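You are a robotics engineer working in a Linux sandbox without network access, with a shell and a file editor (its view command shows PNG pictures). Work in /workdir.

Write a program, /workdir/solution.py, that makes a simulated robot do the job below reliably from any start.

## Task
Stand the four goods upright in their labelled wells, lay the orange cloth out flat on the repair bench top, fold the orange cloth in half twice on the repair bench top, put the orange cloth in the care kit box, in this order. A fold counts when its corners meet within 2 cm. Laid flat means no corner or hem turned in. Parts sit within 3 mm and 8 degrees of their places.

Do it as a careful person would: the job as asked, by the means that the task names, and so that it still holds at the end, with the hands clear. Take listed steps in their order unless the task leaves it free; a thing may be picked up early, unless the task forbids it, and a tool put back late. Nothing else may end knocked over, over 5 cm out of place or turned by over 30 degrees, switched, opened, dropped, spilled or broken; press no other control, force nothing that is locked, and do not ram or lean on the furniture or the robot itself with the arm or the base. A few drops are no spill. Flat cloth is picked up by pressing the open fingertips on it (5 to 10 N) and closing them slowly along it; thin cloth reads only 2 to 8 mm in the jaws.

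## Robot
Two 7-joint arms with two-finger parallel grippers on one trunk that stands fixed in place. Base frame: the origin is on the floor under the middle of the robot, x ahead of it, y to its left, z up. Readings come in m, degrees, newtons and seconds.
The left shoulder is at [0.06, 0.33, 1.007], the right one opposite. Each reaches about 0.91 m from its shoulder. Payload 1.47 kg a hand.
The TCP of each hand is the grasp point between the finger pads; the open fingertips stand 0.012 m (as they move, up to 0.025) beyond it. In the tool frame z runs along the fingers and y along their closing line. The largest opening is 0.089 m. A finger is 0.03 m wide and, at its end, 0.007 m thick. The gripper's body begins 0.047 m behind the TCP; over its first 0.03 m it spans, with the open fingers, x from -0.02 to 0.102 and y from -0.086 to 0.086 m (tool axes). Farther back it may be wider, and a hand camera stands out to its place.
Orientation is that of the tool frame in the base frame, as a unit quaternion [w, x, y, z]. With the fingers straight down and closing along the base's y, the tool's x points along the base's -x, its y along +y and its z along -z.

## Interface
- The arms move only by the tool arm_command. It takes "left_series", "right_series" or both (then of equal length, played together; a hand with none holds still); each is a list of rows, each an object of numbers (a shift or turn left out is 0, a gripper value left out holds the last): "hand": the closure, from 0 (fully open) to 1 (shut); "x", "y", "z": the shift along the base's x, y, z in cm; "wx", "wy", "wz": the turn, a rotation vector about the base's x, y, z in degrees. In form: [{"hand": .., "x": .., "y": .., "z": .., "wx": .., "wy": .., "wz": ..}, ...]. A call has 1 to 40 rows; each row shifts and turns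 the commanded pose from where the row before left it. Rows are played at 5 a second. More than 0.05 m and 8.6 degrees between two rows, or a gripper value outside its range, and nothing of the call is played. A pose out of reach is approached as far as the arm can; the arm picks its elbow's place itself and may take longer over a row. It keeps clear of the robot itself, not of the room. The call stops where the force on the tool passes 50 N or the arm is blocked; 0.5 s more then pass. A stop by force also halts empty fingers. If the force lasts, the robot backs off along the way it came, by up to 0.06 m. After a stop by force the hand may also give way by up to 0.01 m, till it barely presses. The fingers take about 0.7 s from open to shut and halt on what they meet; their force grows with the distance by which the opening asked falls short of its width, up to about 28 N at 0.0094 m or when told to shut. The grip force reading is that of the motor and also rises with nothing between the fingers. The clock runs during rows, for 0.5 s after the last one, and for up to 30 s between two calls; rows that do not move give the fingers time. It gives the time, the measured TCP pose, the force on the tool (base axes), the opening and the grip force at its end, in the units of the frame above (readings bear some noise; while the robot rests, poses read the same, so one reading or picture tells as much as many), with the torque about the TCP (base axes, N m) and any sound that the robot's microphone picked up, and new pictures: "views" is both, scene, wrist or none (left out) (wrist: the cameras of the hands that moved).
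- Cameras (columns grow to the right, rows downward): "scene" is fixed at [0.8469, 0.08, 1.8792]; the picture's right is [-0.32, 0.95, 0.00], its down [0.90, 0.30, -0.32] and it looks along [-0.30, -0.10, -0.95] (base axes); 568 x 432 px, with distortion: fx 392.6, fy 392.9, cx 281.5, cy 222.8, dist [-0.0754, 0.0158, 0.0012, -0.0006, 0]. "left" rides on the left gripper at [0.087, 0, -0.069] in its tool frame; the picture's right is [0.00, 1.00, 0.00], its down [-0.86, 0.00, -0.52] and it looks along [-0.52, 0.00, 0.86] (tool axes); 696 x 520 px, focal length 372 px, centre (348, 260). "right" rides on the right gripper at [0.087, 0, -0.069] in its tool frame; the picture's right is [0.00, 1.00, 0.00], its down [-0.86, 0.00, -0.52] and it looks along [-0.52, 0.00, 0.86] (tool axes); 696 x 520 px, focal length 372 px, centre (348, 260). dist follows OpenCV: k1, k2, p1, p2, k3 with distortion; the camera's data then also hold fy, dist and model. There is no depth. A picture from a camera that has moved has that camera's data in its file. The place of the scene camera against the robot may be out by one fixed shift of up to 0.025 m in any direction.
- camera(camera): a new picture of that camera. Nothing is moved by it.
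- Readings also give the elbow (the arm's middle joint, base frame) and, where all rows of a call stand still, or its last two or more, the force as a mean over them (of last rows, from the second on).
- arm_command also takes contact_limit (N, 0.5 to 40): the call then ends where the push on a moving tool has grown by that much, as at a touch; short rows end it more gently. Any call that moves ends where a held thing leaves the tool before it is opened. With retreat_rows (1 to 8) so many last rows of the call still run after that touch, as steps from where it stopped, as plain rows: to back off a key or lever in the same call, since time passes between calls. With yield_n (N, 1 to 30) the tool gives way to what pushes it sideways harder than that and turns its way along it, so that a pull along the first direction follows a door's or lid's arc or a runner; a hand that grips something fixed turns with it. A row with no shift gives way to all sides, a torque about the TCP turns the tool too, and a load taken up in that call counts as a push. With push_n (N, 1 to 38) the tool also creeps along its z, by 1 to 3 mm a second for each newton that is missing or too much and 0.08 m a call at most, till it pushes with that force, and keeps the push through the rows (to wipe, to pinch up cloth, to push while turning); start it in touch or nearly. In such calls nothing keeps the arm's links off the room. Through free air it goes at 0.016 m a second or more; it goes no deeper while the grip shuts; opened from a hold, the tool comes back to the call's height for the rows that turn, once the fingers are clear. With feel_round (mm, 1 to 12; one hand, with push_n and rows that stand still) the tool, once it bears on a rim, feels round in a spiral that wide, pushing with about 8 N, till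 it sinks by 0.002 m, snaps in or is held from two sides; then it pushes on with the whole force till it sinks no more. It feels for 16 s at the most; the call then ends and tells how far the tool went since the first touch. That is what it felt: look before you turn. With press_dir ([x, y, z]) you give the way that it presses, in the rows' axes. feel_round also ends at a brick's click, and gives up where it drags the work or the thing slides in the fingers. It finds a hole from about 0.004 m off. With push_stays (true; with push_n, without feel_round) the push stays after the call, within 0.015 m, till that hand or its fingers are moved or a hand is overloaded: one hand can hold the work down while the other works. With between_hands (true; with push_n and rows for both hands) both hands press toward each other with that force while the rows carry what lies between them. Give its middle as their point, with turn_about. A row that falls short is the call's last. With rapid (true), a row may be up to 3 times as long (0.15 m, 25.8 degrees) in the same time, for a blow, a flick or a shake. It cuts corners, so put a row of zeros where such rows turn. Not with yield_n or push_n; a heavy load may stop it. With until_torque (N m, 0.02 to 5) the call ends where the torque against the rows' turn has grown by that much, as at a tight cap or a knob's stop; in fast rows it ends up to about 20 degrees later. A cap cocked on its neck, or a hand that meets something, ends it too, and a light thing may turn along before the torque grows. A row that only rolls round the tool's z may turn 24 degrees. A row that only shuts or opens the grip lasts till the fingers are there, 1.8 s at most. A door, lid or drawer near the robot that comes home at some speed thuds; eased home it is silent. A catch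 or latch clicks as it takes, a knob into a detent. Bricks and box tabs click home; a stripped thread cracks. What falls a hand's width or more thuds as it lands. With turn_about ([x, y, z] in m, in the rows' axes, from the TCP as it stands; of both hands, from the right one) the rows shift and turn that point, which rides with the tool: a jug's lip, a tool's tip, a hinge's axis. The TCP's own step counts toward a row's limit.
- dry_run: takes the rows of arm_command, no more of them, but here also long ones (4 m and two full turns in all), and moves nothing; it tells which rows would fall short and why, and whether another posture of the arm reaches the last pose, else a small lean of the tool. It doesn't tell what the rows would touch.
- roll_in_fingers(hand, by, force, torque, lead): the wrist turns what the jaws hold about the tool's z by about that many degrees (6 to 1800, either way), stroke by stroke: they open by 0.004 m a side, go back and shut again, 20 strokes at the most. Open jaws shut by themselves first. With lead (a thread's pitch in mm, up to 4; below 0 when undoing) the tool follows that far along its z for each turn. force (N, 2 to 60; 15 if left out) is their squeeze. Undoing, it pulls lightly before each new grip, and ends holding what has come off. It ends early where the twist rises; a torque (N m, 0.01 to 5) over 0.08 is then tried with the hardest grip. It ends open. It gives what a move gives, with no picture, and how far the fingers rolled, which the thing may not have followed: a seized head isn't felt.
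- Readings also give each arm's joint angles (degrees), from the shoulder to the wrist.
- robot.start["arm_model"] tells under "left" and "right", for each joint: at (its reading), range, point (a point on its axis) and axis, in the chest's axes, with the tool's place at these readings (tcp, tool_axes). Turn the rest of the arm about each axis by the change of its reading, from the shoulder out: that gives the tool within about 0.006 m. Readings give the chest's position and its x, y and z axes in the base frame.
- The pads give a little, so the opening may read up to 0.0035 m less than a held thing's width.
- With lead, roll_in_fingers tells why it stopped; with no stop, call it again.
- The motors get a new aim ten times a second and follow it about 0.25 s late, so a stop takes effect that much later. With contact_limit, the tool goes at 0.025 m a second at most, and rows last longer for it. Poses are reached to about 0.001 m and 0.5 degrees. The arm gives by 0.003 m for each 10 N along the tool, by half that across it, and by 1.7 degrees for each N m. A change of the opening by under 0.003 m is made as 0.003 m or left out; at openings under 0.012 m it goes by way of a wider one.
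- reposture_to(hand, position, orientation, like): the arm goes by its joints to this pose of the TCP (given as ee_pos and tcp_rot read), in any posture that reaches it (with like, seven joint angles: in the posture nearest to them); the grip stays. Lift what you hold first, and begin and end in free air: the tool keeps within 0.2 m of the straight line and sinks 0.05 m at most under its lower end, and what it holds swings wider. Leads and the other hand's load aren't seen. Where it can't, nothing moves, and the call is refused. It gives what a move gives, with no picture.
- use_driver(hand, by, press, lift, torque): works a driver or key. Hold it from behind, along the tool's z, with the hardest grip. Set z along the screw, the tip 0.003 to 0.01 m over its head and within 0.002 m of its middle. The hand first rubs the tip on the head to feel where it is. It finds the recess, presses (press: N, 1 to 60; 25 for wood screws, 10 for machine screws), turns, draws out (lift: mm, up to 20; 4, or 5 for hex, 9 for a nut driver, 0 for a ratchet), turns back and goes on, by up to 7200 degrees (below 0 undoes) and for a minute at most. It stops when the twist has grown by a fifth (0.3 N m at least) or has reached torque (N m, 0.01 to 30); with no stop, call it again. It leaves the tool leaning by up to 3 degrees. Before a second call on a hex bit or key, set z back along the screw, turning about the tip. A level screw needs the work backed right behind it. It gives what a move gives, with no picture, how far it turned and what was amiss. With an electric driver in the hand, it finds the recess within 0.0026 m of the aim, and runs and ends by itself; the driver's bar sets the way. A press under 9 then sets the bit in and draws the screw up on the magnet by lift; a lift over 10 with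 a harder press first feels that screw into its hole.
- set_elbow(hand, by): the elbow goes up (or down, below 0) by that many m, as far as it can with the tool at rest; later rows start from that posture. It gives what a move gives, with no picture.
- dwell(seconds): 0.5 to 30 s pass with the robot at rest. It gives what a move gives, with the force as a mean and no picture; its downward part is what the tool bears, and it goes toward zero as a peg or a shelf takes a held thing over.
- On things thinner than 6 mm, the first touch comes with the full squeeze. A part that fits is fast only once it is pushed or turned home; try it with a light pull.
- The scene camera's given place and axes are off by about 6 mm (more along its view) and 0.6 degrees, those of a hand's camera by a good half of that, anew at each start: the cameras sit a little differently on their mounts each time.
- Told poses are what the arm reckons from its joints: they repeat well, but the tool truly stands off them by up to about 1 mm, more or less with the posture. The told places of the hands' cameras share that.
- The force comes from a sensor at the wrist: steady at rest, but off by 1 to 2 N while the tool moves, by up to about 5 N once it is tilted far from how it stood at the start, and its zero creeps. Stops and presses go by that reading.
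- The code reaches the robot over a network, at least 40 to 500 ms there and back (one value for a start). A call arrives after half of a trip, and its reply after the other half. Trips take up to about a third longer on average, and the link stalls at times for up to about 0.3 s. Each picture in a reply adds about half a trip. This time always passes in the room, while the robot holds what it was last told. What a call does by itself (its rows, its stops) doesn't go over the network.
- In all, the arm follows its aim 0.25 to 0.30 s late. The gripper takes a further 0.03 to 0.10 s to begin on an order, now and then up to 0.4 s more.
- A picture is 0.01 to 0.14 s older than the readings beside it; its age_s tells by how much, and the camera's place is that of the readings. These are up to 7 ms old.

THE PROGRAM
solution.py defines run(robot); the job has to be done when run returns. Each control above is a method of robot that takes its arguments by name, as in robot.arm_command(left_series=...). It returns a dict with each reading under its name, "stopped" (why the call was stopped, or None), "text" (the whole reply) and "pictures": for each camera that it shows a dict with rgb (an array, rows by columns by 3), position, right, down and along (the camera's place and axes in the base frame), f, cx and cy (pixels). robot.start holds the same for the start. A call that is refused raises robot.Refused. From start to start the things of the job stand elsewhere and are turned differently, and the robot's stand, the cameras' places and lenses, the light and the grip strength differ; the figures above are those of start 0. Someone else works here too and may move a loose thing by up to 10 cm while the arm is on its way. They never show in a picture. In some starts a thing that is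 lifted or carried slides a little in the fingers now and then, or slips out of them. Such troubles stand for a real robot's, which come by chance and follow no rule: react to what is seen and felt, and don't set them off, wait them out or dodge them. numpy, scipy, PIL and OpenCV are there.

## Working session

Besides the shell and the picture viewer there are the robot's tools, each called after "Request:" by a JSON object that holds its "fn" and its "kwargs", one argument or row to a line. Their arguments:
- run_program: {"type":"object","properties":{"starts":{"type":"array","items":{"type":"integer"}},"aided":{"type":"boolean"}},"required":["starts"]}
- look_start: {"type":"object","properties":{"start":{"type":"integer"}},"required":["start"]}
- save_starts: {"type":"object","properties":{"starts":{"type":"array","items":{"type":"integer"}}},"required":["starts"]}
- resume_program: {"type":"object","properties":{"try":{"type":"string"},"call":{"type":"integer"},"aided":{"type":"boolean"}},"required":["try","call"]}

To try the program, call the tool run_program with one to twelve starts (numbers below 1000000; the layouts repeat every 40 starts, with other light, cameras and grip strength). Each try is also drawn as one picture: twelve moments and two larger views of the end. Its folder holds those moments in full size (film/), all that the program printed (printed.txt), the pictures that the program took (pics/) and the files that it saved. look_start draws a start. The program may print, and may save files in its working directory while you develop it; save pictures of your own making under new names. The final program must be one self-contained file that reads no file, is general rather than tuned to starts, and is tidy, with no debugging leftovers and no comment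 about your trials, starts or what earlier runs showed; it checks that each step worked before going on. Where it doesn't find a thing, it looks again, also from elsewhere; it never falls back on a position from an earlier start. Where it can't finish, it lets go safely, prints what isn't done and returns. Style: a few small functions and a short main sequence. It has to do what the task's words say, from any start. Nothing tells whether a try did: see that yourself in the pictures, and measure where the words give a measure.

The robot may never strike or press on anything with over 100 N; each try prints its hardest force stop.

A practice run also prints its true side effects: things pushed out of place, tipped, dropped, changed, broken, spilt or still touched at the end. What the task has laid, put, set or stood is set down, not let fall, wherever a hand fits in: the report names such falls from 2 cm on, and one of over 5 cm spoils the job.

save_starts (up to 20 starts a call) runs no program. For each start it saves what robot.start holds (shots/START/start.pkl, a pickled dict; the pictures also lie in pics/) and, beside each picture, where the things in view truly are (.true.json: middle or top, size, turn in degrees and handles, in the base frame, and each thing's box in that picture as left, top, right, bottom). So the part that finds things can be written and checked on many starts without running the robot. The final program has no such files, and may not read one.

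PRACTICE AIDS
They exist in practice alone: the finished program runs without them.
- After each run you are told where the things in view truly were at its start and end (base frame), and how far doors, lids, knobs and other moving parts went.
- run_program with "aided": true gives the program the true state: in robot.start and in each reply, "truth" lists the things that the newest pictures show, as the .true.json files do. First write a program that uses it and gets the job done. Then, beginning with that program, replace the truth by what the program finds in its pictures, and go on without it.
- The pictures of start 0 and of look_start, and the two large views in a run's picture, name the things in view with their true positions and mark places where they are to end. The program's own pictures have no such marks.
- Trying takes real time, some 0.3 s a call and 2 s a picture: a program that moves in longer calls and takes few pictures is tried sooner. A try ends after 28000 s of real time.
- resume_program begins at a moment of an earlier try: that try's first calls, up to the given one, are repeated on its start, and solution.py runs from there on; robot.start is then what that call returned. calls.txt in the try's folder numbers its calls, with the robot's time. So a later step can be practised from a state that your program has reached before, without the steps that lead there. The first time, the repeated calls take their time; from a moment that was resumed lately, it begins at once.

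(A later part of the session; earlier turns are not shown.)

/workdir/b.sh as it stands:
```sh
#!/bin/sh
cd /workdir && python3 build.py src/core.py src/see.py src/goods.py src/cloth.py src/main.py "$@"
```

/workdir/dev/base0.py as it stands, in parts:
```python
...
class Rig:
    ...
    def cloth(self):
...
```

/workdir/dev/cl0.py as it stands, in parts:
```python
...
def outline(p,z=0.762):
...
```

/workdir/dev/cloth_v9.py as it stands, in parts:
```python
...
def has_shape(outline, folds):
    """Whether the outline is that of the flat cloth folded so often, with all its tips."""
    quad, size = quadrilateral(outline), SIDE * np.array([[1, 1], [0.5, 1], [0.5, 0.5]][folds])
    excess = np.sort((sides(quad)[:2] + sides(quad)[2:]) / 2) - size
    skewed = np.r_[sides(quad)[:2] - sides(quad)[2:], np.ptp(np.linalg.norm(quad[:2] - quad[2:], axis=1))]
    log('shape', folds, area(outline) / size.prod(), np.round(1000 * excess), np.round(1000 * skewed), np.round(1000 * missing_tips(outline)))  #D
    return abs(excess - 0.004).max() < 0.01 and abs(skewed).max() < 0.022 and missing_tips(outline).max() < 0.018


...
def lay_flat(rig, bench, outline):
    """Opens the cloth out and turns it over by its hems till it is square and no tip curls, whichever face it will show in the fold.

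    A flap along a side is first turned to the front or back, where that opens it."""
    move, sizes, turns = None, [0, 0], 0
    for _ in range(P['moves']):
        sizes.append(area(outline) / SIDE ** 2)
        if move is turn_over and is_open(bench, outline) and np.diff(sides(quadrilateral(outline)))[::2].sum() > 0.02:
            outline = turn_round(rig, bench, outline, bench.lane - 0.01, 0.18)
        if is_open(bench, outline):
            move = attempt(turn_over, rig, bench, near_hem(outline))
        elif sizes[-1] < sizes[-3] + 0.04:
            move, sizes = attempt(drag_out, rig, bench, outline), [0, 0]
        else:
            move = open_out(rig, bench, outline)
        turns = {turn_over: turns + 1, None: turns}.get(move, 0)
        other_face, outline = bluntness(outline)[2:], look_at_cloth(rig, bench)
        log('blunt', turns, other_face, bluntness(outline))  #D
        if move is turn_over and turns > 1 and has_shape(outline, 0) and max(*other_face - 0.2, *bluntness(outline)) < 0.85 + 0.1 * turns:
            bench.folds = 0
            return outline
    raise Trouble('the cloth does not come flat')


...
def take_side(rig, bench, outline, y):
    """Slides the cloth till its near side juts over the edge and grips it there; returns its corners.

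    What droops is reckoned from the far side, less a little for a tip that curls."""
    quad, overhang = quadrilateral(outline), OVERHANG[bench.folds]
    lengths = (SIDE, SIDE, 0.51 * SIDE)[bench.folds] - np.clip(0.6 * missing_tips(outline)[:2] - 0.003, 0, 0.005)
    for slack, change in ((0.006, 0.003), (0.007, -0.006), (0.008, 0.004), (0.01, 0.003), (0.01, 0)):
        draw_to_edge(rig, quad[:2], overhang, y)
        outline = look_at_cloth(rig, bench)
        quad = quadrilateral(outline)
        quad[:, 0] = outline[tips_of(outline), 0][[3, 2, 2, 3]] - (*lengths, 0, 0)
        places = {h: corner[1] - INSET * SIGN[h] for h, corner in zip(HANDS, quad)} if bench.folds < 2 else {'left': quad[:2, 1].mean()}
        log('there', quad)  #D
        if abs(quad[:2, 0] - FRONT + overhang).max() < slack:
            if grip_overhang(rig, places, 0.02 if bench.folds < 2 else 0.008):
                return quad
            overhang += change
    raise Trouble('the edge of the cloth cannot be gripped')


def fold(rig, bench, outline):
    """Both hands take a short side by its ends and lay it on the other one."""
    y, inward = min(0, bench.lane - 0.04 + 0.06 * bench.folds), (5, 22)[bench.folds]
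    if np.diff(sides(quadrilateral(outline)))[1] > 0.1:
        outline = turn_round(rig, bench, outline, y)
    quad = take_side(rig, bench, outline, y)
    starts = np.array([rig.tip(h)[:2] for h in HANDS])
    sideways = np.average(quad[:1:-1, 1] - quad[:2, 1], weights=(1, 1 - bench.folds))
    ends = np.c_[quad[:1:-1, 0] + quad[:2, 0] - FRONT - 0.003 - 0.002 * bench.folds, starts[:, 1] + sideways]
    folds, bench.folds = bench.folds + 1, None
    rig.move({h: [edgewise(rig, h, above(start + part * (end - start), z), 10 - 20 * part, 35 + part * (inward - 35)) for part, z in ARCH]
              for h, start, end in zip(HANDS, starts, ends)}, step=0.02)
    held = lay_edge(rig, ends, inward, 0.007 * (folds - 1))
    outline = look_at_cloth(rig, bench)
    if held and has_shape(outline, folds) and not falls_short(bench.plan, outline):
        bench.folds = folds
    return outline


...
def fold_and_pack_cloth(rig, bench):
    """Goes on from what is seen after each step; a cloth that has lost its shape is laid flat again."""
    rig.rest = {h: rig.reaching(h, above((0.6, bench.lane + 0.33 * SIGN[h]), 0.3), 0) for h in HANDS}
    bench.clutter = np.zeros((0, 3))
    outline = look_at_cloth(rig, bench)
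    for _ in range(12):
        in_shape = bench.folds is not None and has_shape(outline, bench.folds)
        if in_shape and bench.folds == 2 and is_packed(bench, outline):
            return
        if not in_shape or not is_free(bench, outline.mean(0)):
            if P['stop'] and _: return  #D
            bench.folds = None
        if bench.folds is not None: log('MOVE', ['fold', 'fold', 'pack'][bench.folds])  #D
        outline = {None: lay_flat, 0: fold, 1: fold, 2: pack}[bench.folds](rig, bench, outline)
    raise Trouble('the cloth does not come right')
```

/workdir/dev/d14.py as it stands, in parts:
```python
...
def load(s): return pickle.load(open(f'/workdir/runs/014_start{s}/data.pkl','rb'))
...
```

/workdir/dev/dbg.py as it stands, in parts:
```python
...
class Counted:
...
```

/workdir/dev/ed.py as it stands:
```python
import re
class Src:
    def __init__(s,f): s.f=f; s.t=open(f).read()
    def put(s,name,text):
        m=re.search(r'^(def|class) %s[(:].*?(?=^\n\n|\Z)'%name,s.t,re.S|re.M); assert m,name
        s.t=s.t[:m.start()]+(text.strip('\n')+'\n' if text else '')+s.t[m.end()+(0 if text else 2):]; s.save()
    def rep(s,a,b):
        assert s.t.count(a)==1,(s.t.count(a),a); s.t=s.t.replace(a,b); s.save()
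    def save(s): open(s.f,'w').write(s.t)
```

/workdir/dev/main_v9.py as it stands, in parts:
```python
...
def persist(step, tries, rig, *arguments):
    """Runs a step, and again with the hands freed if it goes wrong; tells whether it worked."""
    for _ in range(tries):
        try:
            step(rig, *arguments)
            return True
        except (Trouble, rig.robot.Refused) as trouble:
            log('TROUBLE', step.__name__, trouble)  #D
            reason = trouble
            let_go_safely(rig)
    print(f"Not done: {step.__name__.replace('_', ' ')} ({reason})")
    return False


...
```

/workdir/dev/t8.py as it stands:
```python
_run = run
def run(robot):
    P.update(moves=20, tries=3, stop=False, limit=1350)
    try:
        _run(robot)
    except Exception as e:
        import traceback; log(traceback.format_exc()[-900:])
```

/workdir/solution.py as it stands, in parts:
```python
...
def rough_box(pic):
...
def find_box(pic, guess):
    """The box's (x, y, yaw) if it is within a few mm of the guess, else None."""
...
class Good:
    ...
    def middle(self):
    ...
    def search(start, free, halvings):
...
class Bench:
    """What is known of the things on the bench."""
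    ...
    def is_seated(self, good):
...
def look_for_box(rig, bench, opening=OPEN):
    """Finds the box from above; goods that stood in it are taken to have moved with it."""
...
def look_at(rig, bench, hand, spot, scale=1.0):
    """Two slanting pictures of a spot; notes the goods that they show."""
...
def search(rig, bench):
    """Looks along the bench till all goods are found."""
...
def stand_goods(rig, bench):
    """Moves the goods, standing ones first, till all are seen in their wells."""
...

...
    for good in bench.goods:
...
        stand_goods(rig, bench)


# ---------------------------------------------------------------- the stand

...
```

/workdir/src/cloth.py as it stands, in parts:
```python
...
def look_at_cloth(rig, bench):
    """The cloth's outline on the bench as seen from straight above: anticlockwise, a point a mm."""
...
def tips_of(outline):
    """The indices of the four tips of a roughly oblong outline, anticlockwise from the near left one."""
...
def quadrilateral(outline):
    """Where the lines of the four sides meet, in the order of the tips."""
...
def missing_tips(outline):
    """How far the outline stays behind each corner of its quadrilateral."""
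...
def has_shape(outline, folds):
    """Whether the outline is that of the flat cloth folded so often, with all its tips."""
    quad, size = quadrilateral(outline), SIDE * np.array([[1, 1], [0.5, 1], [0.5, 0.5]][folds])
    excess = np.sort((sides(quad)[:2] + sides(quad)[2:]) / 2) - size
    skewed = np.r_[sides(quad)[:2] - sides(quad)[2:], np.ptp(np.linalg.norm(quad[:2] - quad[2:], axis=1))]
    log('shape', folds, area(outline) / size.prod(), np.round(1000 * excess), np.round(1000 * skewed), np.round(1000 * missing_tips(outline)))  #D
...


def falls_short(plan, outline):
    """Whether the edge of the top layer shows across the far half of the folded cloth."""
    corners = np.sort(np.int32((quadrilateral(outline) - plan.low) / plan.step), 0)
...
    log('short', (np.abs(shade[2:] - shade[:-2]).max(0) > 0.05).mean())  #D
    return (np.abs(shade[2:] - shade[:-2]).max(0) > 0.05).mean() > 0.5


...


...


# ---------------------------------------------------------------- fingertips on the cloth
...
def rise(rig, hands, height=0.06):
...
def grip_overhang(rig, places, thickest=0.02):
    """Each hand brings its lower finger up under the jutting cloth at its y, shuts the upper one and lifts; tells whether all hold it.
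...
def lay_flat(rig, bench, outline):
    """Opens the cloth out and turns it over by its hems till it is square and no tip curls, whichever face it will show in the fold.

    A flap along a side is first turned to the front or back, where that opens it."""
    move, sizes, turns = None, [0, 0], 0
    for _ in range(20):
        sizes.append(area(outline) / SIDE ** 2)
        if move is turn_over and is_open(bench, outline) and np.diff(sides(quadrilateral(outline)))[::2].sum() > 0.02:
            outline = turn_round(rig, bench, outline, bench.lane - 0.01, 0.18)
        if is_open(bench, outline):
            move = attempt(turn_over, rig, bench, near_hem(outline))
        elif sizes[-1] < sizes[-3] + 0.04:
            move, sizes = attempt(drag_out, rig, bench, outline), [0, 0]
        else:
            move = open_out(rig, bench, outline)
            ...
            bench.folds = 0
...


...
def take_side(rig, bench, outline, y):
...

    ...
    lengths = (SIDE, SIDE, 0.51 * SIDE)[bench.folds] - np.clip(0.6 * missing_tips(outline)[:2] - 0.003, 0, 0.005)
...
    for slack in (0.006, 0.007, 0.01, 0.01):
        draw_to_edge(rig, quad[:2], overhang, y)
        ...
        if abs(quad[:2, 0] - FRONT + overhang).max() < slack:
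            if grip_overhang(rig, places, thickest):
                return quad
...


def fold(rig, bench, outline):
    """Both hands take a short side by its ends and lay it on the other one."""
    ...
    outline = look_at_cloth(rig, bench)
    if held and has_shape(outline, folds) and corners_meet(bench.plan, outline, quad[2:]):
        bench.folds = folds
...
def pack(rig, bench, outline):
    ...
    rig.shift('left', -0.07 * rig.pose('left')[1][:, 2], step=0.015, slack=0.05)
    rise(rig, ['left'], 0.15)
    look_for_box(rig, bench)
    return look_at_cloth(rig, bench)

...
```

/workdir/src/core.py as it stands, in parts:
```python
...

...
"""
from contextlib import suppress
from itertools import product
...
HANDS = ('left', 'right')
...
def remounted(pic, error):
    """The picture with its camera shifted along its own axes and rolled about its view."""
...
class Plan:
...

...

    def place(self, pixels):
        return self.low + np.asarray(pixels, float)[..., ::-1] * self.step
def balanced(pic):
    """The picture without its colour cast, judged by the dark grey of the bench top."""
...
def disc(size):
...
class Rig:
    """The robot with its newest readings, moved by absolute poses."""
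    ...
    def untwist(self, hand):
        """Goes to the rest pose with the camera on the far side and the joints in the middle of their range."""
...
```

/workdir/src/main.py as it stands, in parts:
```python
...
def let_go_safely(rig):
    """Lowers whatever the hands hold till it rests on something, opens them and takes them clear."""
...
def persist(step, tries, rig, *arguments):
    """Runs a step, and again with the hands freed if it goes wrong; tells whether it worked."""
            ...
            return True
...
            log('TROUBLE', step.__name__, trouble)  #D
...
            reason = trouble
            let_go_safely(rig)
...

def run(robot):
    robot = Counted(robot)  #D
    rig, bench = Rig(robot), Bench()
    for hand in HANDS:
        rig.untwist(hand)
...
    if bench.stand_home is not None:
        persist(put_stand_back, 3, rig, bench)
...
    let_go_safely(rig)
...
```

```bash
cd /workdir && cp src/cloth.py dev/cloth_v9.py && cp src/goods.py dev/goods_v9.py && cp src/main.py dev/main_v9.py && python3 - <<'E'
import sys; sys.path.insert(0,'dev')
from ed import Src
g=Src('src/goods.py'); c=Src('src/cloth.py'); m=Src('src/main.py'); k=Src('src/core.py')
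if not k.t.startswith('"""'):
    k.t='''"""Packs a screen care kit: four goods into their wells, then the cloth, laid flat and folded twice, into the box.

Everything is found with the hand cameras. The right hand passes each good across the bench and the left one
sets it in its well. The cloth is opened by drawing it over the bench's front edge; to fold and to carry it,
a side is slid over that edge and gripped flat, which takes all layers and leaves no crease.
"""
'''+k.t; k.save()
c.put('falls_short','''
def falls_short(plan, outline):
    """Whether the edge of the top layer shows across the far half of the folded cloth."""
    corners = np.sort(np.int32((quadrilateral(outline) - plan.low) / plan.step), 0)
    shade = plan.shade(1.3)[corners[2, 0] - 75:corners[2, 0] - 17, corners[1, 1] + 15:corners[2, 1] - 15]
    log('short', (np.abs(shade[2:] - shade[:-2]).max(0) > 0.05).mean())  #D
    return (np.abs(shade[2:] - shade[:-2]).max(0) > 0.05).mean() > 0.5


def curls_back(plan, outline):
    """Whether a far tip of the top layer stands up and casts a deep shadow."""
    inside = cv2.fillPoly(np.zeros(plan.rgb.shape[:2], np.uint8), [np.int32((outline - plan.low) / plan.step)[:, ::-1]], 1)
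    pixels = np.argwhere(cv2.erode(inside, disc(15)))
    shade, places = plan.shade(2)[tuple(pixels.T)], plan.place(pixels[:, ::-1])
    patches = [shade[np.linalg.norm(places - corner, axis=1) < 0.045] for corner in quadrilateral(outline)[2:]]
    log('dark', [np.median(patch) - patch.min() for patch in patches])  #D
    return max(np.median(patch) - patch.min() for patch in patches) > 0.35


def corners_meet(plan, outline, far):
    """Whether the top layer ends on the tips that lay at `far` before the fold."""
    log('moved', np.linalg.norm(outline[tips_of(outline)[2:]] - far, axis=1))  #D
    return (np.linalg.norm(outline[tips_of(outline)[2:]] - far, axis=1).max() < 0.022
            and not falls_short(plan, outline) and not curls_back(plan, outline))
''')
k.rep('''    def place(self, pixels):''','''    def shade(self, blur):
        return cv2.GaussianBlur(np.log1p(np.float32(self.rgb[..., 1])), (0, 0), blur)

    def place(self, pixels):''')
c.rep("and not falls_short(bench.plan, outline):","and corners_meet(bench.plan, outline, quad[2:]):")
c.rep("""    return abs(excess - 0.004).max() < 0.01 and abs(skewed).max() < 0.022 and missing_tips(outline).max() < 0.018""",
"""    return (abs(excess - 0.004).max() < 0.01 and (excess.sum() < 0.0185 or not folds)
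            and abs(skewed).max() < 0.022 and missing_tips(outline).max() < 0.018)""")
c.rep("    for slack, change in ((0.006, 0.003), (0.007, -0.006), (0.008, 0.004), (0.01, 0.003), (0.01, 0)):","    thickest, change = (0.02, 0.003) if bench.folds < 2 else (0.008, -0.004)\n    for slack in (0.006, 0.007, 0.01, 0.01):")
c.rep("grip_overhang(rig, places, 0.02 if bench.folds < 2 else 0.008)","grip_overhang(rig, places, thickest)")
c.rep("range(P['moves'])","range(20)")
c.rep("            if P['stop'] and _: return  #D\n","")
c.rep("""    rise(rig, ['left'], 0.15)
    return look_at_cloth(rig, bench)""","""    rise(rig, ['left'], 0.15)
    look_for_box(rig, bench)
    return look_at_cloth(rig, bench)""")
g.t+='''

def check_goods(rig, bench):
    """Looks at the wells once more and puts right what no longer stands in them."""
    for good in bench.goods:
        if bench.is_seated(good):
            look_at(rig, bench, 'left', good.middle()[:2])
    if not all(map(bench.is_seated, bench.goods)):
        stand_goods(rig, bench)
'''; g.save()
m.rep("        except (Trouble, rig.robot.Refused) as trouble:\n            log('TROUBLE', step.__name__, trouble)  #D\n","        except Exception as trouble:\n            log('TROUBLE', step.__name__, trouble)  #D\n            if isinstance(trouble, KeyError): raise  #D\n            if not isinstance(trouble, Trouble): import traceback; log(traceback.format_exc()[-900:])  #D\n")
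m.put('run','''
def run(robot):
    robot = Counted(robot)  #D
    rig, bench = Rig(robot), Bench()
    for hand in HANDS:
        rig.untwist(hand)
    stood = persist(check_cameras, 2, rig, bench) and persist(stand_goods, 6, rig, bench)
    packed = stood and persist(move_stand_aside, 3, rig, bench) and persist(fold_and_pack_cloth, 4, rig, bench)
    if bench.stand_home is not None:
        persist(put_stand_back, 3, rig, bench)
    stood = stood and persist(check_goods, 2, rig, bench)
    let_go_safely(rig)
    print('The goods stand in their wells.' if stood else 'Not done: not all goods stand in their wells.')
    print('The cloth lies folded in the box.' if packed else 'Not done: the cloth is not folded and in the box.')
''')
E
./b.sh --final && python3 -m pyflakes solution.py 2>/dev/null; python3 - <<'E'
import ast,re
s=open('/workdir/solution.py').read(); t=ast.parse(s)
names=[n.name for n in ast.walk(t) if isinstance(n,(ast.FunctionDef,ast.ClassDef))]+[x.id for n in t.body if isinstance(n,ast.Assign) for x in ast.walk(n.targets[0]) if isinstance(x,ast.Name)]
print([n for n in names if len(re.findall(r'\b%s\b'%n,s))<2], len(s.splitlines()), max(map(len,s.splitlines())))
print(re.findall(r'.*\b(?:log|snap|trace|P\[|fumble|keep)\(.*',s))
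E
python3 - <<'E'
import sys,glob,json,re,cv2,numpy as np
sys.path.insert(0,'/workdir'); import solution as S
for d in sorted(glob.glob('/workdir/runs/042_*')):
    L=open(d+'/log.txt').read(); c=int(re.findall(r'\[c(\d+) .*cloth true',L)[-1]); e=np.array(eval(re.search(r'mount left (.*)',L)[1]))
    f=sorted(glob.glob(d+'/pics/*_left.png'))[-1]; j=json.load(open(f[:-3]+'json'))
    pic={k:(np.array(v) if isinstance(v,list) else v) for k,v in j.items()}; pic['rgb']=cv2.imread(f)[...,::-1].copy()
    pic=S.remounted(dict(pic,rgb=S.balanced(pic)),e); print(d[-3:],np.round(pic['position'],2),np.round(S.rough_box(pic),3),S.find_box(pic,S.rough_box(pic)))
E
```

```text
[] 1422 149
[]
100 [0.62 0.18 1.01] [0.651 0.181 0.   ] [ 0.648875  0.1795   -0.0625  ]
101 [0.65 0.26 1.23] [0.651 0.286 0.   ] [0.651375 0.28325  0.3125  ]
102 [0.65 0.26 1.23] [0.651 0.277 0.   ] [ 0.6505    0.278375 -0.0625  ]
103 [0.65 0.16 1.23] [0.651 0.178 0.   ] [0.6515 0.18   0.3125]
104 [0.65 0.2  1.24] [0.657 0.223 0.   ] [0.65675  0.224125 0.75    ]
105 [0.65 0.26 1.23] [0.651 0.277 0.   ] [ 0.64925  0.27925 -0.0625 ]
106 [0.65 0.25 1.22] [0.651 0.277 0.   ] [0.65     0.278375 0.      ]
107 [0.65 0.26 1.23] [0.654 0.277 0.   ] [0.653    0.280125 0.1875  ]
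108 [0.65 0.36 1.23] [ 0.654  0.379 -2.   ] [ 0.652125  0.37775  -0.8125  ]
t97 [0.65 0.25 1.24] [0.66 0.28 0.  ] [0.659125 0.280625 0.3125  ]
t98 [0.65 0.25 1.23] [0.651 0.274 2.   ] [0.649625 0.27375  1.1875  ]
t99 [0.65 0.26 1.24] [0.654 0.277 0.   ] [0.65325 0.278   0.25   ]
```

```bash
cd /workdir && cp solution.py dev/final_v10.py && sed -i 's/limit=1350/limit=1600/' dev/t8.py && ./b.sh dev/t8.py
```

```text
(no output)
```

Request:
{"fn": "run_program", "kwargs": {
  "starts": [109,110,111,112,113,114,115,116,117,118,119,120],
  "aided": true
}}

```text
start 109: the program ran to its end; ended at 904 s after 341 calls; force stops 0; side effects: none; picture: runs/043_start109/film.png
truly, at the start (base frame, m): screen spray middle [0.542, -0.299, 0.814], turned 165.0 degrees; green tube of cotton buds middle [0.526, -0.076, 0.801], turned 12.0 degrees; red dust brush middle [0.582, -0.299, 0.815], turned -87.0 degrees; yellow felt squeegee middle [0.585, -0.367, 0.802], turned -87.0 degrees; orange cloth middle [0.656, 0.039, 0.789], its own corners [[0.611, 0.035, 0.761], [0.671, -0.043, 0.78], [0.623, -0.048, 0.77], [0.691, 0.16, 0.763]], 17% lying open; repair bench top top [0.825, 0.31, 0.76], turned -90.0 degrees; care kit box top [0.615, 0.33, 0.764], turned -90.0 degrees; care kit box middle [0.65, 0.33, 0.773], turned -90.0 degrees; goods stand middle [0.581, -0.281, 0.771], turned -87.0 degrees
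truly, at the end (base frame, m): screen spray middle [0.749, 0.409, 0.812], turned -165.0 degrees; green tube of cotton buds middle [0.749, 0.363, 0.805], turned 128.0 degrees; red dust brush middle [0.749, 0.327, 0.813], turned -38.0 degrees; yellow felt squeegee middle [0.75, 0.269, 0.8], turned -90.0 degrees; orange cloth middle [0.625, 0.327, 0.767], its own corners [[0.683, 0.401, 0.765], [0.685, 0.409, 0.765], [0.68, 0.41, 0.769], [0.688, 0.397, 0.765]], 27% lying open; repair bench top top [0.825, 0.31, 0.76], turned -90.0 degrees; care kit box top [0.613, 0.329, 0.764], turned -90.0 degrees; goods stand middle [0.579, -0.284, 0.771], turned -87.0 degrees; care kit box middle [0.649, 0.33, 0.773], turned -90.0 degrees; phone main board middle [0.84, 0.31, 0.761], turned -78.0 degrees; job card middle [0.795, 0.55, 0.76], turned -90.0 degrees; screen cleaning sponge middle [0.9, 0.44, 0.77]
truly, parts that move: heating plate knob turns from 0 (shut) to 120 (open) degrees: 0 at the start, 0 to 0 on the way, 0 at the end; tweezers leg turns from 0 (shut) to 5 (open) degrees: -0 at the start, -0 to -0 on the way, -0 at the end; holder clamp knob turns from 0 (shut) to 5400 (open) degrees: 0 at the start, 0 to 0 on the way, 0 at the end
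The goods stand in their wells.
The cloth lies folded in the box.

start 110: the program ran to its end; ended at 1601 s after 611 calls; force stops 0; side effects: ck cloth is still touched; picture: runs/043_start110/film.png
truly, at the start (base frame, m): screen spray middle [0.488, -0.336, 0.808], turned 72.0 degrees; green tube of cotton buds middle [0.724, -0.275, 0.801], turned 149.0 degrees; red dust brush middle [0.571, -0.335, 0.815], turned -88.0 degrees; yellow felt squeegee middle [0.574, -0.403, 0.802], turned -88.0 degrees; orange cloth middle [0.619, 0.033, 0.78], its own corners [[0.584, 0.0, 0.761], [0.682, -0.07, 0.761], [0.623, -0.052, 0.782], [0.604, 0.17, 0.761]], 27% lying open; repair bench top top [0.825, 0.26, 0.76], turned -90.0 degrees; care kit box top [0.615, 0.28, 0.764], turned -90.0 degrees; bagged phone case middle [0.587, -0.823, 0.903], turned 160.0 degrees; bagged phone case middle [0.625, -0.823, 0.903], turned 160.0 degrees; bagged phone case middle [0.663, -0.823, 0.903], turned 160.0 degrees; care kit box middle [0.65, 0.28, 0.773], turned -90.0 degrees; bagged phone case middle [0.701, -0.823, 0.903], turned 160.0 degrees
truly, at the end (base frame, m): screen spray middle [0.751, 0.357, 0.812], turned 130.0 degrees; green tube of cotton buds middle [0.752, 0.315, 0.805], turned -170.0 degrees; red dust brush middle [0.752, 0.275, 0.813], turned -36.0 degrees; yellow felt squeegee middle [0.751, 0.217, 0.8], turned -90.0 degrees; orange cloth middle [0.75, -0.076, 0.77], its own corners [[0.67, -0.047, 0.791], [0.751, -0.218, 0.761], [0.815, -0.111, 0.761], [0.714, 0.087, 0.768]], 33% lying open; repair bench top top [0.825, 0.26, 0.76], turned -90.0 degrees; care kit box top [0.615, 0.28, 0.764], turned -90.0 degrees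; care kit box middle [0.65, 0.28, 0.773], turned -90.0 degrees; goods stand middle [0.644, -0.391, 0.771], turned 0.0 degrees; phone main board middle [0.84, 0.26, 0.761], turned -78.0 degrees; opened phone middle [0.988, -0.071, 0.768], turned -78.0 degrees; clear screen guard middle [1.021, -0.015, 0.763], turned -89.0 degrees; screen guard liner middle [1.023, -0.015, 0.763], turned -89.0 degrees; roll of masking tape middle [0.975, 0.255, 0.772], turned -90.0 degrees; holder jaw middle [0.991, -0.443, 0.775], slid to 0.0 (shut 0.0, open 0.045); silicone repair mat middle [1.071, -0.163, 0.765], turned -90.0 degrees
truly, parts that move: heating plate knob turns from 0 (shut) to 120 (open) degrees: 0 at the start, 0 to 0 on the way, 0 at the end; holder jaw slides from 0 (shut) to 45 (open) mm: 0 at the start, 0 to 0 on the way, 0 at the end; holder clamp knob turns from 0 (shut) to 5400 (open) degrees: 0 at the start, 0 to 0 on the way, 0 at the end

start 111: the program ran to its end; ended at 740 s after 302 calls; force stops 0; side effects: none; picture: runs/043_start111/film.png
truly, at the start (base frame, m): screen spray middle [0.531, -0.196, 0.814], turned -73.0 degrees; green tube of cotton buds middle [0.711, -0.244, 0.801], turned -73.0 degrees; red dust brush middle [0.559, -0.287, 0.815], turned -99.0 degrees; yellow felt squeegee middle [0.548, -0.354, 0.802], turned -99.0 degrees; orange cloth middle [0.653, -0.04, 0.777], its own corners [[0.621, -0.073, 0.761], [0.708, -0.124, 0.761], [0.631, -0.118, 0.779], [0.605, 0.112, 0.761]], 26% lying open; repair bench top top [0.825, 0.26, 0.76], turned -90.0 degrees; care kit box top [0.615, 0.28, 0.764], turned -90.0 degrees; goods stand middle [0.562, -0.269, 0.771], turned -99.0 degrees; care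 kit box middle [0.65, 0.28, 0.773], turned -90.0 degrees
truly, at the end (base frame, m): screen spray middle [0.751, 0.359, 0.812], turned -22.0 degrees; green tube of cotton buds middle [0.752, 0.314, 0.805], turned -12.0 degrees; red dust brush middle [0.751, 0.277, 0.813], turned -44.0 degrees; yellow felt squeegee middle [0.752, 0.218, 0.8], turned -89.0 degrees; orange cloth middle [0.619, 0.274, 0.767], its own corners [[0.682, 0.356, 0.765], [0.672, 0.355, 0.766], [0.672, 0.352, 0.765], [0.677, 0.354, 0.767]], 26% lying open; repair bench top top [0.825, 0.26, 0.76], turned -90.0 degrees; care kit box top [0.615, 0.279, 0.764], turned -90.0 degrees; care kit box middle [0.651, 0.279, 0.773], turned -90.0 degrees; goods stand middle [0.563, -0.269, 0.771], turned -100.0 degrees; phone main board middle [0.84, 0.26, 0.761], turned -78.0 degrees; job card middle [0.795, 0.5, 0.76], turned -90.0 degrees; screen cleaning sponge middle [0.9, 0.39, 0.77]
truly, parts that move: holder clamp knob turns from 0 (shut) to 5400 (open) degrees: 0 at the start, 0 to 0 on the way, 0 at the end; tweezers leg turns from 0 (shut) to 5 (open) degrees: -0 at the start, -0 to -0 on the way, -0 at the end; holder jaw slides from 0 (shut) to 45 (open) mm: 0 at the start, 0 to 0 on the way, 0 at the end; heating plate knob turns from 0 (shut) to 120 (open) degrees: 0 at the start, 0 to 0 on the way, 0 at the end
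The goods stand in their wells.
The cloth lies folded in the box.

start 112: the program ran to its end; ended at 796 s after 314 calls; force stops 0; side effects: none; picture: runs/043_start112/film.png
truly, at the start (base frame, m): screen spray middle [0.717, -0.342, 0.774], turned -110.0 degrees; green tube of cotton buds middle [0.508, -0.199, 0.801], turned 145.0 degrees; red dust brush middle [0.64, -0.272, 0.815], turned -111.0 degrees; yellow felt squeegee middle [0.616, -0.335, 0.802], turned -111.0 degrees; orange cloth middle [0.58, 0.031, 0.778], its own corners [[0.531, 0.028, 0.761], [0.569, -0.066, 0.761], [0.527, 0.019, 0.762], [0.613, 0.17, 0.761]], 24% lying open; repair bench top top [0.825, 0.31, 0.76], turned -90.0 degrees; care kit box top [0.615, 0.33, 0.764], turned -90.0 degrees; goods stand middle [0.646, -0.255, 0.771], turned -111.0 degrees; care kit box middle [0.65, 0.33, 0.773], turned -90.0 degrees
truly, at the end (base frame, m): screen spray middle [0.763, 0.406, 0.812], turned 137.0 degrees; green tube of cotton buds middle [0.763, 0.361, 0.805], turned -159.0 degrees; red dust brush middle [0.762, 0.323, 0.813], turned -39.0 degrees; yellow felt squeegee middle [0.76, 0.266, 0.8], turned -90.0 degrees; orange cloth middle [0.634, 0.325, 0.767], its own corners [[0.692, 0.409, 0.765], [0.689, 0.407, 0.765], [0.693, 0.399, 0.765], [0.682, 0.411, 0.766]], 26% lying open; repair bench top top [0.825, 0.31, 0.76], turned -90.0 degrees; care kit box top [0.625, 0.33, 0.764], turned -91.0 degrees; goods stand middle [0.646, -0.251, 0.771], turned -111.0 degrees; care kit box middle [0.66, 0.329, 0.773], turned -91.0 degrees; phone main board middle [0.84, 0.31, 0.761], turned -78.0 degrees; job card middle [0.795, 0.55, 0.76], turned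 -90.0 degrees; screen cleaning sponge middle [0.9, 0.44, 0.77]
truly, parts that move: heating plate knob turns from 0 (shut) to 120 (open) degrees: 0 at the start, 0 to 0 on the way, 0 at the end; tweezers leg turns from 0 (shut) to 5 (open) degrees: -0 at the start, -0 to -0 on the way, -0 at the end; holder clamp knob turns from 0 (shut) to 5400 (open) degrees: 0 at the start, 0 to 0 on the way, 0 at the end; holder jaw slides from 0 (shut) to 45 (open) mm: 0 at the start, 0 to 0 on the way, 0 at the end
The goods stand in their wells.
The cloth lies folded in the box.

start 113: the program ran to its end; ended at 758 s after 311 calls; force stops 0; side effects: none; picture: runs/043_start113/film.png
truly, at the start (base frame, m): screen spray middle [0.573, -0.298, 0.814], turned 22.0 degrees; green tube of cotton buds middle [0.502, -0.242, 0.771], turned -75.0 degrees; red dust brush middle [0.591, -0.235, 0.815], turned -72.0 degrees; yellow felt squeegee middle [0.612, -0.3, 0.802], turned -72.0 degrees; orange cloth middle [0.619, 0.013, 0.78], its own corners [[0.571, 0.011, 0.761], [0.632, -0.056, 0.761], [0.571, -0.025, 0.8], [0.626, 0.159, 0.762]], 21% lying open; repair bench top top [0.825, 0.31, 0.76], turned -90.0 degrees; care kit box top [0.615, 0.33, 0.764], turned -90.0 degrees; goods stand middle [0.585, -0.218, 0.771], turned -72.0 degrees; care kit box middle [0.65, 0.33, 0.773], turned -90.0 degrees
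truly, at the end (base frame, m): screen spray middle [0.752, 0.406, 0.812], turned 40.0 degrees; green tube of cotton buds middle [0.751, 0.362, 0.805], turned 103.0 degrees; red dust brush middle [0.753, 0.324, 0.813], turned -29.0 degrees; yellow felt squeegee middle [0.752, 0.267, 0.8], turned -89.0 degrees; orange cloth middle [0.626, 0.321, 0.767], its own corners [[0.685, 0.404, 0.766], [0.682, 0.401, 0.765], [0.683, 0.393, 0.765], [0.675, 0.402, 0.771]], 27% lying open; repair bench top top [0.825, 0.31, 0.76], turned -90.0 degrees; care kit box top [0.616, 0.328, 0.764], turned -90.0 degrees; care kit box middle [0.652, 0.329, 0.773], turned -90.0 degrees; goods stand middle [0.587, -0.221, 0.771], turned -72.0 degrees; phone main board middle [0.84, 0.31, 0.761], turned -78.0 degrees; job card middle [0.795, 0.55, 0.76], turned -90.0 degrees; screen cleaning sponge middle [0.9, 0.44, 0.77]
truly, parts that move: tweezers leg turns from 0 (shut) to 5 (open) degrees: -0 at the start, -0 to -0 on the way, -0 at the end; heating plate knob turns from 0 (shut) to 120 (open) degrees: 0 at the start, 0 to 0 on the way, 0 at the end; holder clamp knob turns from 0 (shut) to 5400 (open) degrees: 0 at the start, 0 to 0 on the way, 0 at the end
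The goods stand in their wells.
The cloth lies folded in the box.

start 114: the program ran to its end; ended at 1067 s after 411 calls; force stops 0; side effects: none; picture: runs/043_start114/film.png
truly, at the start (base frame, m): screen spray middle [0.637, -0.303, 0.808], turned 150.0 degrees; green tube of cotton buds middle [0.674, -0.069, 0.771], turned 107.0 degrees; red dust brush middle [0.598, -0.148, 0.815], turned -75.0 degrees; yellow felt squeegee middle [0.616, -0.214, 0.802], turned -75.0 degrees; orange cloth middle [0.537, 0.131, 0.782], its own corners [[0.491, 0.121, 0.761], [0.565, 0.053, 0.761], [0.485, 0.091, 0.768], [0.583, 0.251, 0.761]], 19% lying open; repair bench top top [0.825, 0.36, 0.76], turned -90.0 degrees; care kit box top [0.615, 0.38, 0.764], turned -90.0 degrees; bagged phone case middle [0.587, -0.723, 0.903], turned 160.0 degrees; bagged phone case middle [0.625, -0.723, 0.903], turned 160.0 degrees; bagged phone case middle [0.663, -0.723, 0.903], turned 160.0 degrees; bagged phone case middle [0.701, -0.723, 0.903], turned 160.0 degrees; bagged phone case middle [0.755, -0.723, 0.901], turned 160.0 degrees
truly, at the end (base frame, m): screen spray middle [0.747, 0.465, 0.812], turned -131.0 degrees; green tube of cotton buds middle [0.747, 0.42, 0.805], turned -176.0 degrees; red dust brush middle [0.748, 0.383, 0.813], turned -30.0 degrees; yellow felt squeegee middle [0.748, 0.325, 0.8], turned 90.0 degrees; orange cloth middle [0.612, 0.382, 0.767], its own corners [[0.67, 0.461, 0.765], [0.671, 0.459, 0.767], [0.668, 0.465, 0.767], [0.658, 0.466, 0.77]], 27% lying open; repair bench top top [0.825, 0.36, 0.76], turned -90.0 degrees; care kit box top [0.61, 0.385, 0.764], turned -90.0 degrees; care kit box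 middle [0.646, 0.385, 0.773], turned -90.0 degrees; goods stand middle [0.604, -0.126, 0.771], turned -73.0 degrees; phone main board middle [0.84, 0.36, 0.761], turned -78.0 degrees; job card middle [0.795, 0.6, 0.76], turned -90.0 degrees; screen cleaning sponge middle [0.9, 0.49, 0.77]
truly, parts that move: heating plate knob turns from 0 (shut) to 120 (open) degrees: 0 at the start, 0 to 0 on the way, 0 at the end; tweezers leg turns from 0 (shut) to 5 (open) degrees: -0 at the start, -0 to -0 on the way, -0 at the end; holder clamp knob turns from 0 (shut) to 5400 (open) degrees: 0 at the start, 0 to 0 on the way, 0 at the end; holder jaw slides from 0 (shut) to 45 (open) mm: 0 at the start, 0 to 0 on the way, 0 at the end
The goods stand in their wells.
The cloth lies folded in the box.

start 115: the program ran to its end; ended at 950 s after 359 calls; force stops 0; side effects: none; picture: runs/043_start115/film.png
truly, at the start (base frame, m): screen spray middle [0.78, -0.459, 0.774], turned 62.0 degrees; green tube of cotton buds middle [0.684, -0.206, 0.807], turned -97.0 degrees; red dust brush middle [0.66, -0.326, 0.815], turned -83.0 degrees; yellow felt squeegee middle [0.669, -0.394, 0.802], turned -83.0 degrees; orange cloth middle [0.657, -0.007, 0.779], its own corners [[0.599, -0.009, 0.761], [0.65, -0.094, 0.761], [0.592, -0.036, 0.789], [0.724, 0.097, 0.761]], 22% lying open; repair bench top top [0.825, 0.26, 0.76], turned -90.0 degrees; care kit box top [0.615, 0.28, 0.764], turned -90.0 degrees; bagged phone case middle [0.587, -0.823, 0.903], turned 160.0 degrees; care kit box middle [0.65, 0.28, 0.773], turned -90.0 degrees; bagged phone case middle [0.625, -0.823, 0.903], turned 160.0 degrees; bagged phone case middle [0.663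, -0.823, 0.903], turned 160.0 degrees
truly, at the end (base frame, m): screen spray middle [0.751, 0.357, 0.812], turned 61.0 degrees; green tube of cotton buds middle [0.751, 0.314, 0.805], turned -55.0 degrees; red dust brush middle [0.751, 0.277, 0.813], turned -18.0 degrees; yellow felt squeegee middle [0.751, 0.218, 0.8], turned -90.0 degrees; orange cloth middle [0.621, 0.275, 0.767], its own corners [[0.676, 0.355, 0.771], [0.685, 0.349, 0.765], [0.684, 0.352, 0.767], [0.682, 0.353, 0.767]], 27% lying open; repair bench top top [0.825, 0.26, 0.76], turned -90.0 degrees; care kit box top [0.615, 0.28, 0.764], turned -90.0 degrees; care kit box middle [0.65, 0.28, 0.773], turned -90.0 degrees; goods stand middle [0.658, -0.307, 0.771], turned -82.0 degrees; phone main board middle [0.84, 0.26, 0.761], turned -78.0 degrees; job card middle [0.795, 0.5, 0.76], turned -90.0 degrees; screen cleaning sponge middle [0.9, 0.39, 0.77]
truly, parts that move: heating plate knob turns from 0 (shut) to 120 (open) degrees: 0 at the start, 0 to 0 on the way, 0 at the end; tweezers leg turns from 0 (shut) to 5 (open) degrees: -0 at the start, -0 to -0 on the way, -0 at the end; holder jaw slides from 0 (shut) to 45 (open) mm: 0 at the start, 0 to 0 on the way, 0 at the end; holder clamp knob turns from 0 (shut) to 5400 (open) degrees: 0 at the start, 0 to 0 on the way, 0 at the end
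The goods stand in their wells.
The cloth lies folded in the box.

start 116: the program ran to its end; ended at 1603 s after 591 calls; force stops 0; side effects: ck cloth is still touched; picture: runs/043_start116/film.png
truly, at the start (base frame, m): screen spray middle [0.504, -0.329, 0.808], turned -97.0 degrees; green tube of cotton buds middle [0.667, -0.432, 0.801], turned 140.0 degrees; red dust brush middle [0.58, -0.341, 0.815], turned -91.0 degrees; yellow felt squeegee middle [0.579, -0.409, 0.802], turned -91.0 degrees; orange cloth middle [0.56, -0.06, 0.78], its own corners [[0.523, -0.067, 0.761], [0.587, -0.156, 0.761], [0.513, -0.106, 0.768], [0.575, 0.054, 0.761]], 22% lying open; repair bench top top [0.825, 0.21, 0.76], turned -90.0 degrees; care kit box top [0.615, 0.23, 0.764], turned -90.0 degrees; care kit box middle [0.65, 0.23, 0.773], turned -90.0 degrees; bagged phone case middle [0.587, -0.873, 0.903], turned 160.0 degrees; bagged phone case middle [0.625, -0.873, 0.903], turned 160.0 degrees
truly, at the end (base frame, m): screen spray middle [0.751, 0.307, 0.812], turned -47.0 degrees; green tube of cotton buds middle [0.75, 0.262, 0.805], turned -95.0 degrees; red dust brush middle [0.751, 0.225, 0.813], turned -32.0 degrees; yellow felt squeegee middle [0.751, 0.167, 0.8], turned -90.0 degrees; orange cloth middle [0.602, -0.121, 1.012], its own corners [[0.593, -0.219, 1.077], [0.587, -0.121, 0.878], [0.6, -0.018, 1.07], [0.573, -0.111, 1.02]], 18% lying open; repair bench top top [0.825, 0.21, 0.76], turned -90.0 degrees; care kit box top [0.614, 0.23, 0.764], turned -90.0 degrees; goods stand middle [0.642, -0.402, 0.771], turned 0.0 degrees; care kit box middle [0.65, 0.23, 0.773], turned -90.0 degrees
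truly, parts that move: holder clamp knob turns from 0 (shut) to 5400 (open) degrees: 0 at the start, 0 to 0 on the way, 0 at the end; tweezers leg turns from 0 (shut) to 5 (open) degrees: -0 at the start, -0 to -0 on the way, -0 at the end; holder jaw slides from 0 (shut) to 45 (open) mm: 0 at the start, 0 to 0 on the way, 0 at the end; heating plate knob turns from 0 (shut) to 120 (open) degrees: 0 at the start, 0 to 0 on the way, 0 at the end

start 117: the program ran to its end; ended at 832 s after 317 calls; force stops 0; side effects: none; picture: runs/043_start117/film.png
truly, at the start (base frame, m): screen spray middle [0.507, -0.271, 0.808], turned 107.0 degrees; green tube of cotton buds middle [0.591, -0.359, 0.807], turned -27.0 degrees; red dust brush middle [0.629, -0.281, 0.815], turned -93.0 degrees; yellow felt squeegee middle [0.625, -0.349, 0.802], turned -93.0 degrees; orange cloth middle [0.656, 0.003, 0.778], its own corners [[0.616, 0.002, 0.761], [0.637, -0.105, 0.763], [0.589, -0.021, 0.775], [0.747, 0.098, 0.761]], 24% lying open; repair bench top top [0.825, 0.26, 0.76], turned -90.0 degrees; care kit box top [0.615, 0.28, 0.764], turned -90.0 degrees; bagged phone case middle [0.587, -0.823, 0.903], turned 160.0 degrees; bagged phone case middle [0.625, -0.823, 0.903], turned 160.0 degrees; bagged phone case middle [0.663, -0.823, 0.903], turned 160.0 degrees; bagged phone case middle [0.701, -0.823, 0.903], turned 160.0 degrees
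truly, at the end (base frame, m): screen spray middle [0.748, 0.361, 0.812], turned 167.0 degrees; green tube of cotton buds middle [0.749, 0.317, 0.805], turned 19.0 degrees; red dust brush middle [0.75, 0.279, 0.813], turned -26.0 degrees; yellow felt squeegee middle [0.75, 0.22, 0.8], turned -90.0 degrees; orange cloth middle [0.621, 0.282, 0.767], its own corners [[0.68, 0.362, 0.772], [0.678, 0.363, 0.771], [0.681, 0.355, 0.771], [0.671, 0.362, 0.77]], 26% lying open; repair bench top top [0.825, 0.26, 0.76], turned -90.0 degrees; care kit box top [0.613, 0.282, 0.764], turned -90.0 degrees; care kit box middle [0.648, 0.282, 0.773], turned -90.0 degrees; goods stand middle [0.63, -0.264, 0.771], turned -93.0 degrees; phone main board middle [0.84, 0.26, 0.761], turned -78.0 degrees; job card middle [0.795, 0.5, 0.76], turned -90.0 degrees; screen cleaning sponge middle [0.9, 0.39, 0.77]
truly, parts that move: heating plate knob turns from 0 (shut) to 120 (open) degrees: 0 at the start, 0 to 0 on the way, 0 at the end; holder jaw slides from 0 (shut) to 45 (open) mm: 0 at the start, 0 to 0 on the way, 0 at the end; holder clamp knob turns from 0 (shut) to 5400 (open) degrees: 0 at the start, 0 to 0 on the way, 0 at the end
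The goods stand in their wells.
The cloth lies folded in the box.

start 118: the program ran to its end; ended at 1600 s after 633 calls; force stops 0; side effects: none; picture: runs/043_start118/film.png
truly, at the start (base frame, m): screen spray middle [0.505, -0.288, 0.808], turned 9.0 degrees; green tube of cotton buds middle [0.632, -0.138, 0.801], turned 43.0 degrees; red dust brush middle [0.57, -0.333, 0.815], turned -90.0 degrees; yellow felt squeegee middle [0.57, -0.401, 0.802], turned -90.0 degrees; orange cloth middle [0.637, -0.016, 0.783], its own corners [[0.576, -0.005, 0.762], [0.644, -0.089, 0.761], [0.617, -0.057, 0.804], [0.625, 0.096, 0.761]], 20% lying open; repair bench top top [0.825, 0.26, 0.76], turned -90.0 degrees; care kit box top [0.615, 0.28, 0.764], turned -90.0 degrees; goods stand middle [0.57, -0.315, 0.771], turned -90.0 degrees
truly, at the end (base frame, m): screen spray middle [0.753, 0.358, 0.812], turned 58.0 degrees; green tube of cotton buds middle [0.753, 0.314, 0.805], turned -166.0 degrees; red dust brush middle [0.753, 0.276, 0.813], turned -38.0 degrees; yellow felt squeegee middle [0.753, 0.217, 0.8], turned -90.0 degrees; orange cloth middle [0.627, 0.274, 0.767], its own corners [[0.673, 0.358, 0.773], [0.685, 0.356, 0.775], [0.687, 0.352, 0.765], [0.684, 0.349, 0.765]], 27% lying open; repair bench top top [0.825, 0.26, 0.76], turned -90.0 degrees; care kit box top [0.616, 0.279, 0.764], turned -90.0 degrees; goods stand middle [0.57, -0.314, 0.771], turned -90.0 degrees; care kit box middle [0.652, 0.279, 0.773], turned -90.0 degrees; phone main board middle [0.84, 0.26, 0.761], turned -78.0 degrees; job card middle [0.795, 0.5, 0.76], turned -90.0 degrees; screen cleaning sponge middle [0.9, 0.39, 0.77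]
truly, parts that move: holder jaw slides from 0 (shut) to 45 (open) mm: 0 at the start, 0 to 0 on the way, 0 at the end; heating plate knob turns from 0 (shut) to 120 (open) degrees: 0 at the start, 0 to 0 on the way, 0 at the end; holder clamp knob turns from 0 (shut) to 5400 (open) degrees: 0 at the start, 0 to 0 on the way, 0 at the end
The goods stand in their wells.
The cloth lies folded in the box.

start 119: the program ran to its end; ended at 529 s after 210 calls; force stops 0; side effects: none; picture: runs/043_start119/film.png
truly, at the start (base frame, m): screen spray middle [0.706, -0.089, 0.808], turned -145.0 degrees; green tube of cotton buds middle [0.492, -0.326, 0.801], turned -57.0 degrees; red dust brush middle [0.57, -0.283, 0.815], turned -90.0 degrees; yellow felt squeegee middle [0.57, -0.351, 0.802], turned -90.0 degrees; orange cloth middle [0.563, 0.096, 0.78], its own corners [[0.508, 0.081, 0.761], [0.534, -0.02, 0.761], [0.502, 0.059, 0.764], [0.585, 0.203, 0.761]], 22% lying open; repair bench top top [0.825, 0.31, 0.76], turned -90.0 degrees; care kit box top [0.615, 0.33, 0.764], turned -90.0 degrees; goods stand middle [0.57, -0.265, 0.771], turned -90.0 degrees; care kit box middle [0.65, 0.33, 0.773], turned -90.0 degrees
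truly, at the end (base frame, m): screen spray middle [0.754, 0.41, 0.812], turned -80.0 degrees; green tube of cotton buds middle [0.754, 0.366, 0.805], turned 73.0 degrees; red dust brush middle [0.754, 0.327, 0.813], turned -34.0 degrees; yellow felt squeegee middle [0.808, -0.136, 0.786], turned -172.0 degrees; orange cloth middle [0.563, 0.096, 0.78], its own corners [[0.508, 0.081, 0.761], [0.534, -0.02, 0.761], [0.502, 0.059, 0.764], [0.585, 0.203, 0.761]], 22% lying open; repair bench top top [0.825, 0.31, 0.76], turned -90.0 degrees; care kit box top [0.617, 0.331, 0.764], turned -90.0 degrees; goods stand middle [0.57, -0.264, 0.771], turned -90.0 degrees; care kit box middle [0.652, 0.331, 0.773], turned -90.0 degrees
truly, parts that move: tweezers leg turns from 0 (shut) to 5 (open) degrees: -0 at the start, -0 to -0 on the way, -0 at the end; heating plate knob turns from 0 (shut) to 120 (open) degrees: 0 at the start, 0 to 0 on the way, 0 at the end; holder clamp knob turns from 0 (shut) to 5400 (open) degrees: 0 at the start, 0 to 0 on the way, 0 at the end
Not done: stand goods (the fingers missed the squeegee)
Not done: not all goods stand in their wells.
Not done: the cloth is not folded and in the box.

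start 120: the program ran to its end; ended at 1124 s after 400 calls; force stops 0; side effects: none; picture: runs/043_start120/film.png
truly, at the start (base frame, m): screen spray middle [0.541, -0.165, 0.808], turned -173.0 degrees; green tube of cotton buds middle [0.593, -0.424, 0.801], turned 177.0 degrees; red dust brush middle [0.646, -0.253, 0.815], turned -89.0 degrees; yellow felt squeegee middle [0.646, -0.321, 0.802], turned -89.0 degrees; orange cloth middle [0.58, 0.022, 0.783], its own corners [[0.541, 0.015, 0.761], [0.585, -0.088, 0.761], [0.517, -0.04, 0.761], [0.646, 0.075, 0.768]], 20% lying open; repair bench top top [0.825, 0.26, 0.76], turned -90.0 degrees; care kit box top [0.615, 0.28, 0.764], turned -90.0 degrees; bagged phone case middle [0.587, -0.823, 0.903], turned 160.0 degrees; bagged phone case middle [0.625, -0.823, 0.903], turned 160.0 degrees; bagged phone case middle [0.663, -0.823, 0.903], turned 160.0 degrees
truly, at the end (base frame, m): screen spray middle [0.751, 0.358, 0.812], turned -131.0 degrees; green tube of cotton buds middle [0.75, 0.313, 0.805], turned -33.0 degrees; red dust brush middle [0.752, 0.277, 0.813], turned -52.0 degrees; yellow felt squeegee middle [0.752, 0.217, 0.8], turned -90.0 degrees; orange cloth middle [0.624, 0.275, 0.767], its own corners [[0.683, 0.352, 0.769], [0.672, 0.356, 0.776], [0.677, 0.355, 0.773], [0.683, 0.351, 0.772]], 26% lying open; repair bench top top [0.825, 0.26, 0.76], turned -90.0 degrees; care kit box top [0.615, 0.28, 0.764], turned -90.0 degrees; care kit box middle [0.65, 0.28, 0.773], turned -90.0 degrees; goods stand middle [0.643, -0.234, 0.771], turned -90.0 degrees; phone main board middle [0.84, 0.26, 0.761], turned -78.0 degrees; job card middle [0.795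, 0.5, 0.76], turned -90.0 degrees; screen cleaning sponge middle [0.9, 0.39, 0.77]
truly, parts that move: heating plate knob turns from 0 (shut) to 120 (open) degrees: 0 at the start, 0 to 0 on the way, 0 at the end; holder clamp knob turns from 0 (shut) to 5400 (open) degrees: 0 at the start, 0 to 0 on the way, 0 at the end; tweezers leg turns from 0 (shut) to 5 (open) degrees: -0 at the start, -0 to -0 on the way, -0 at the end
The goods stand in their wells.
The cloth lies folded in the box.
```

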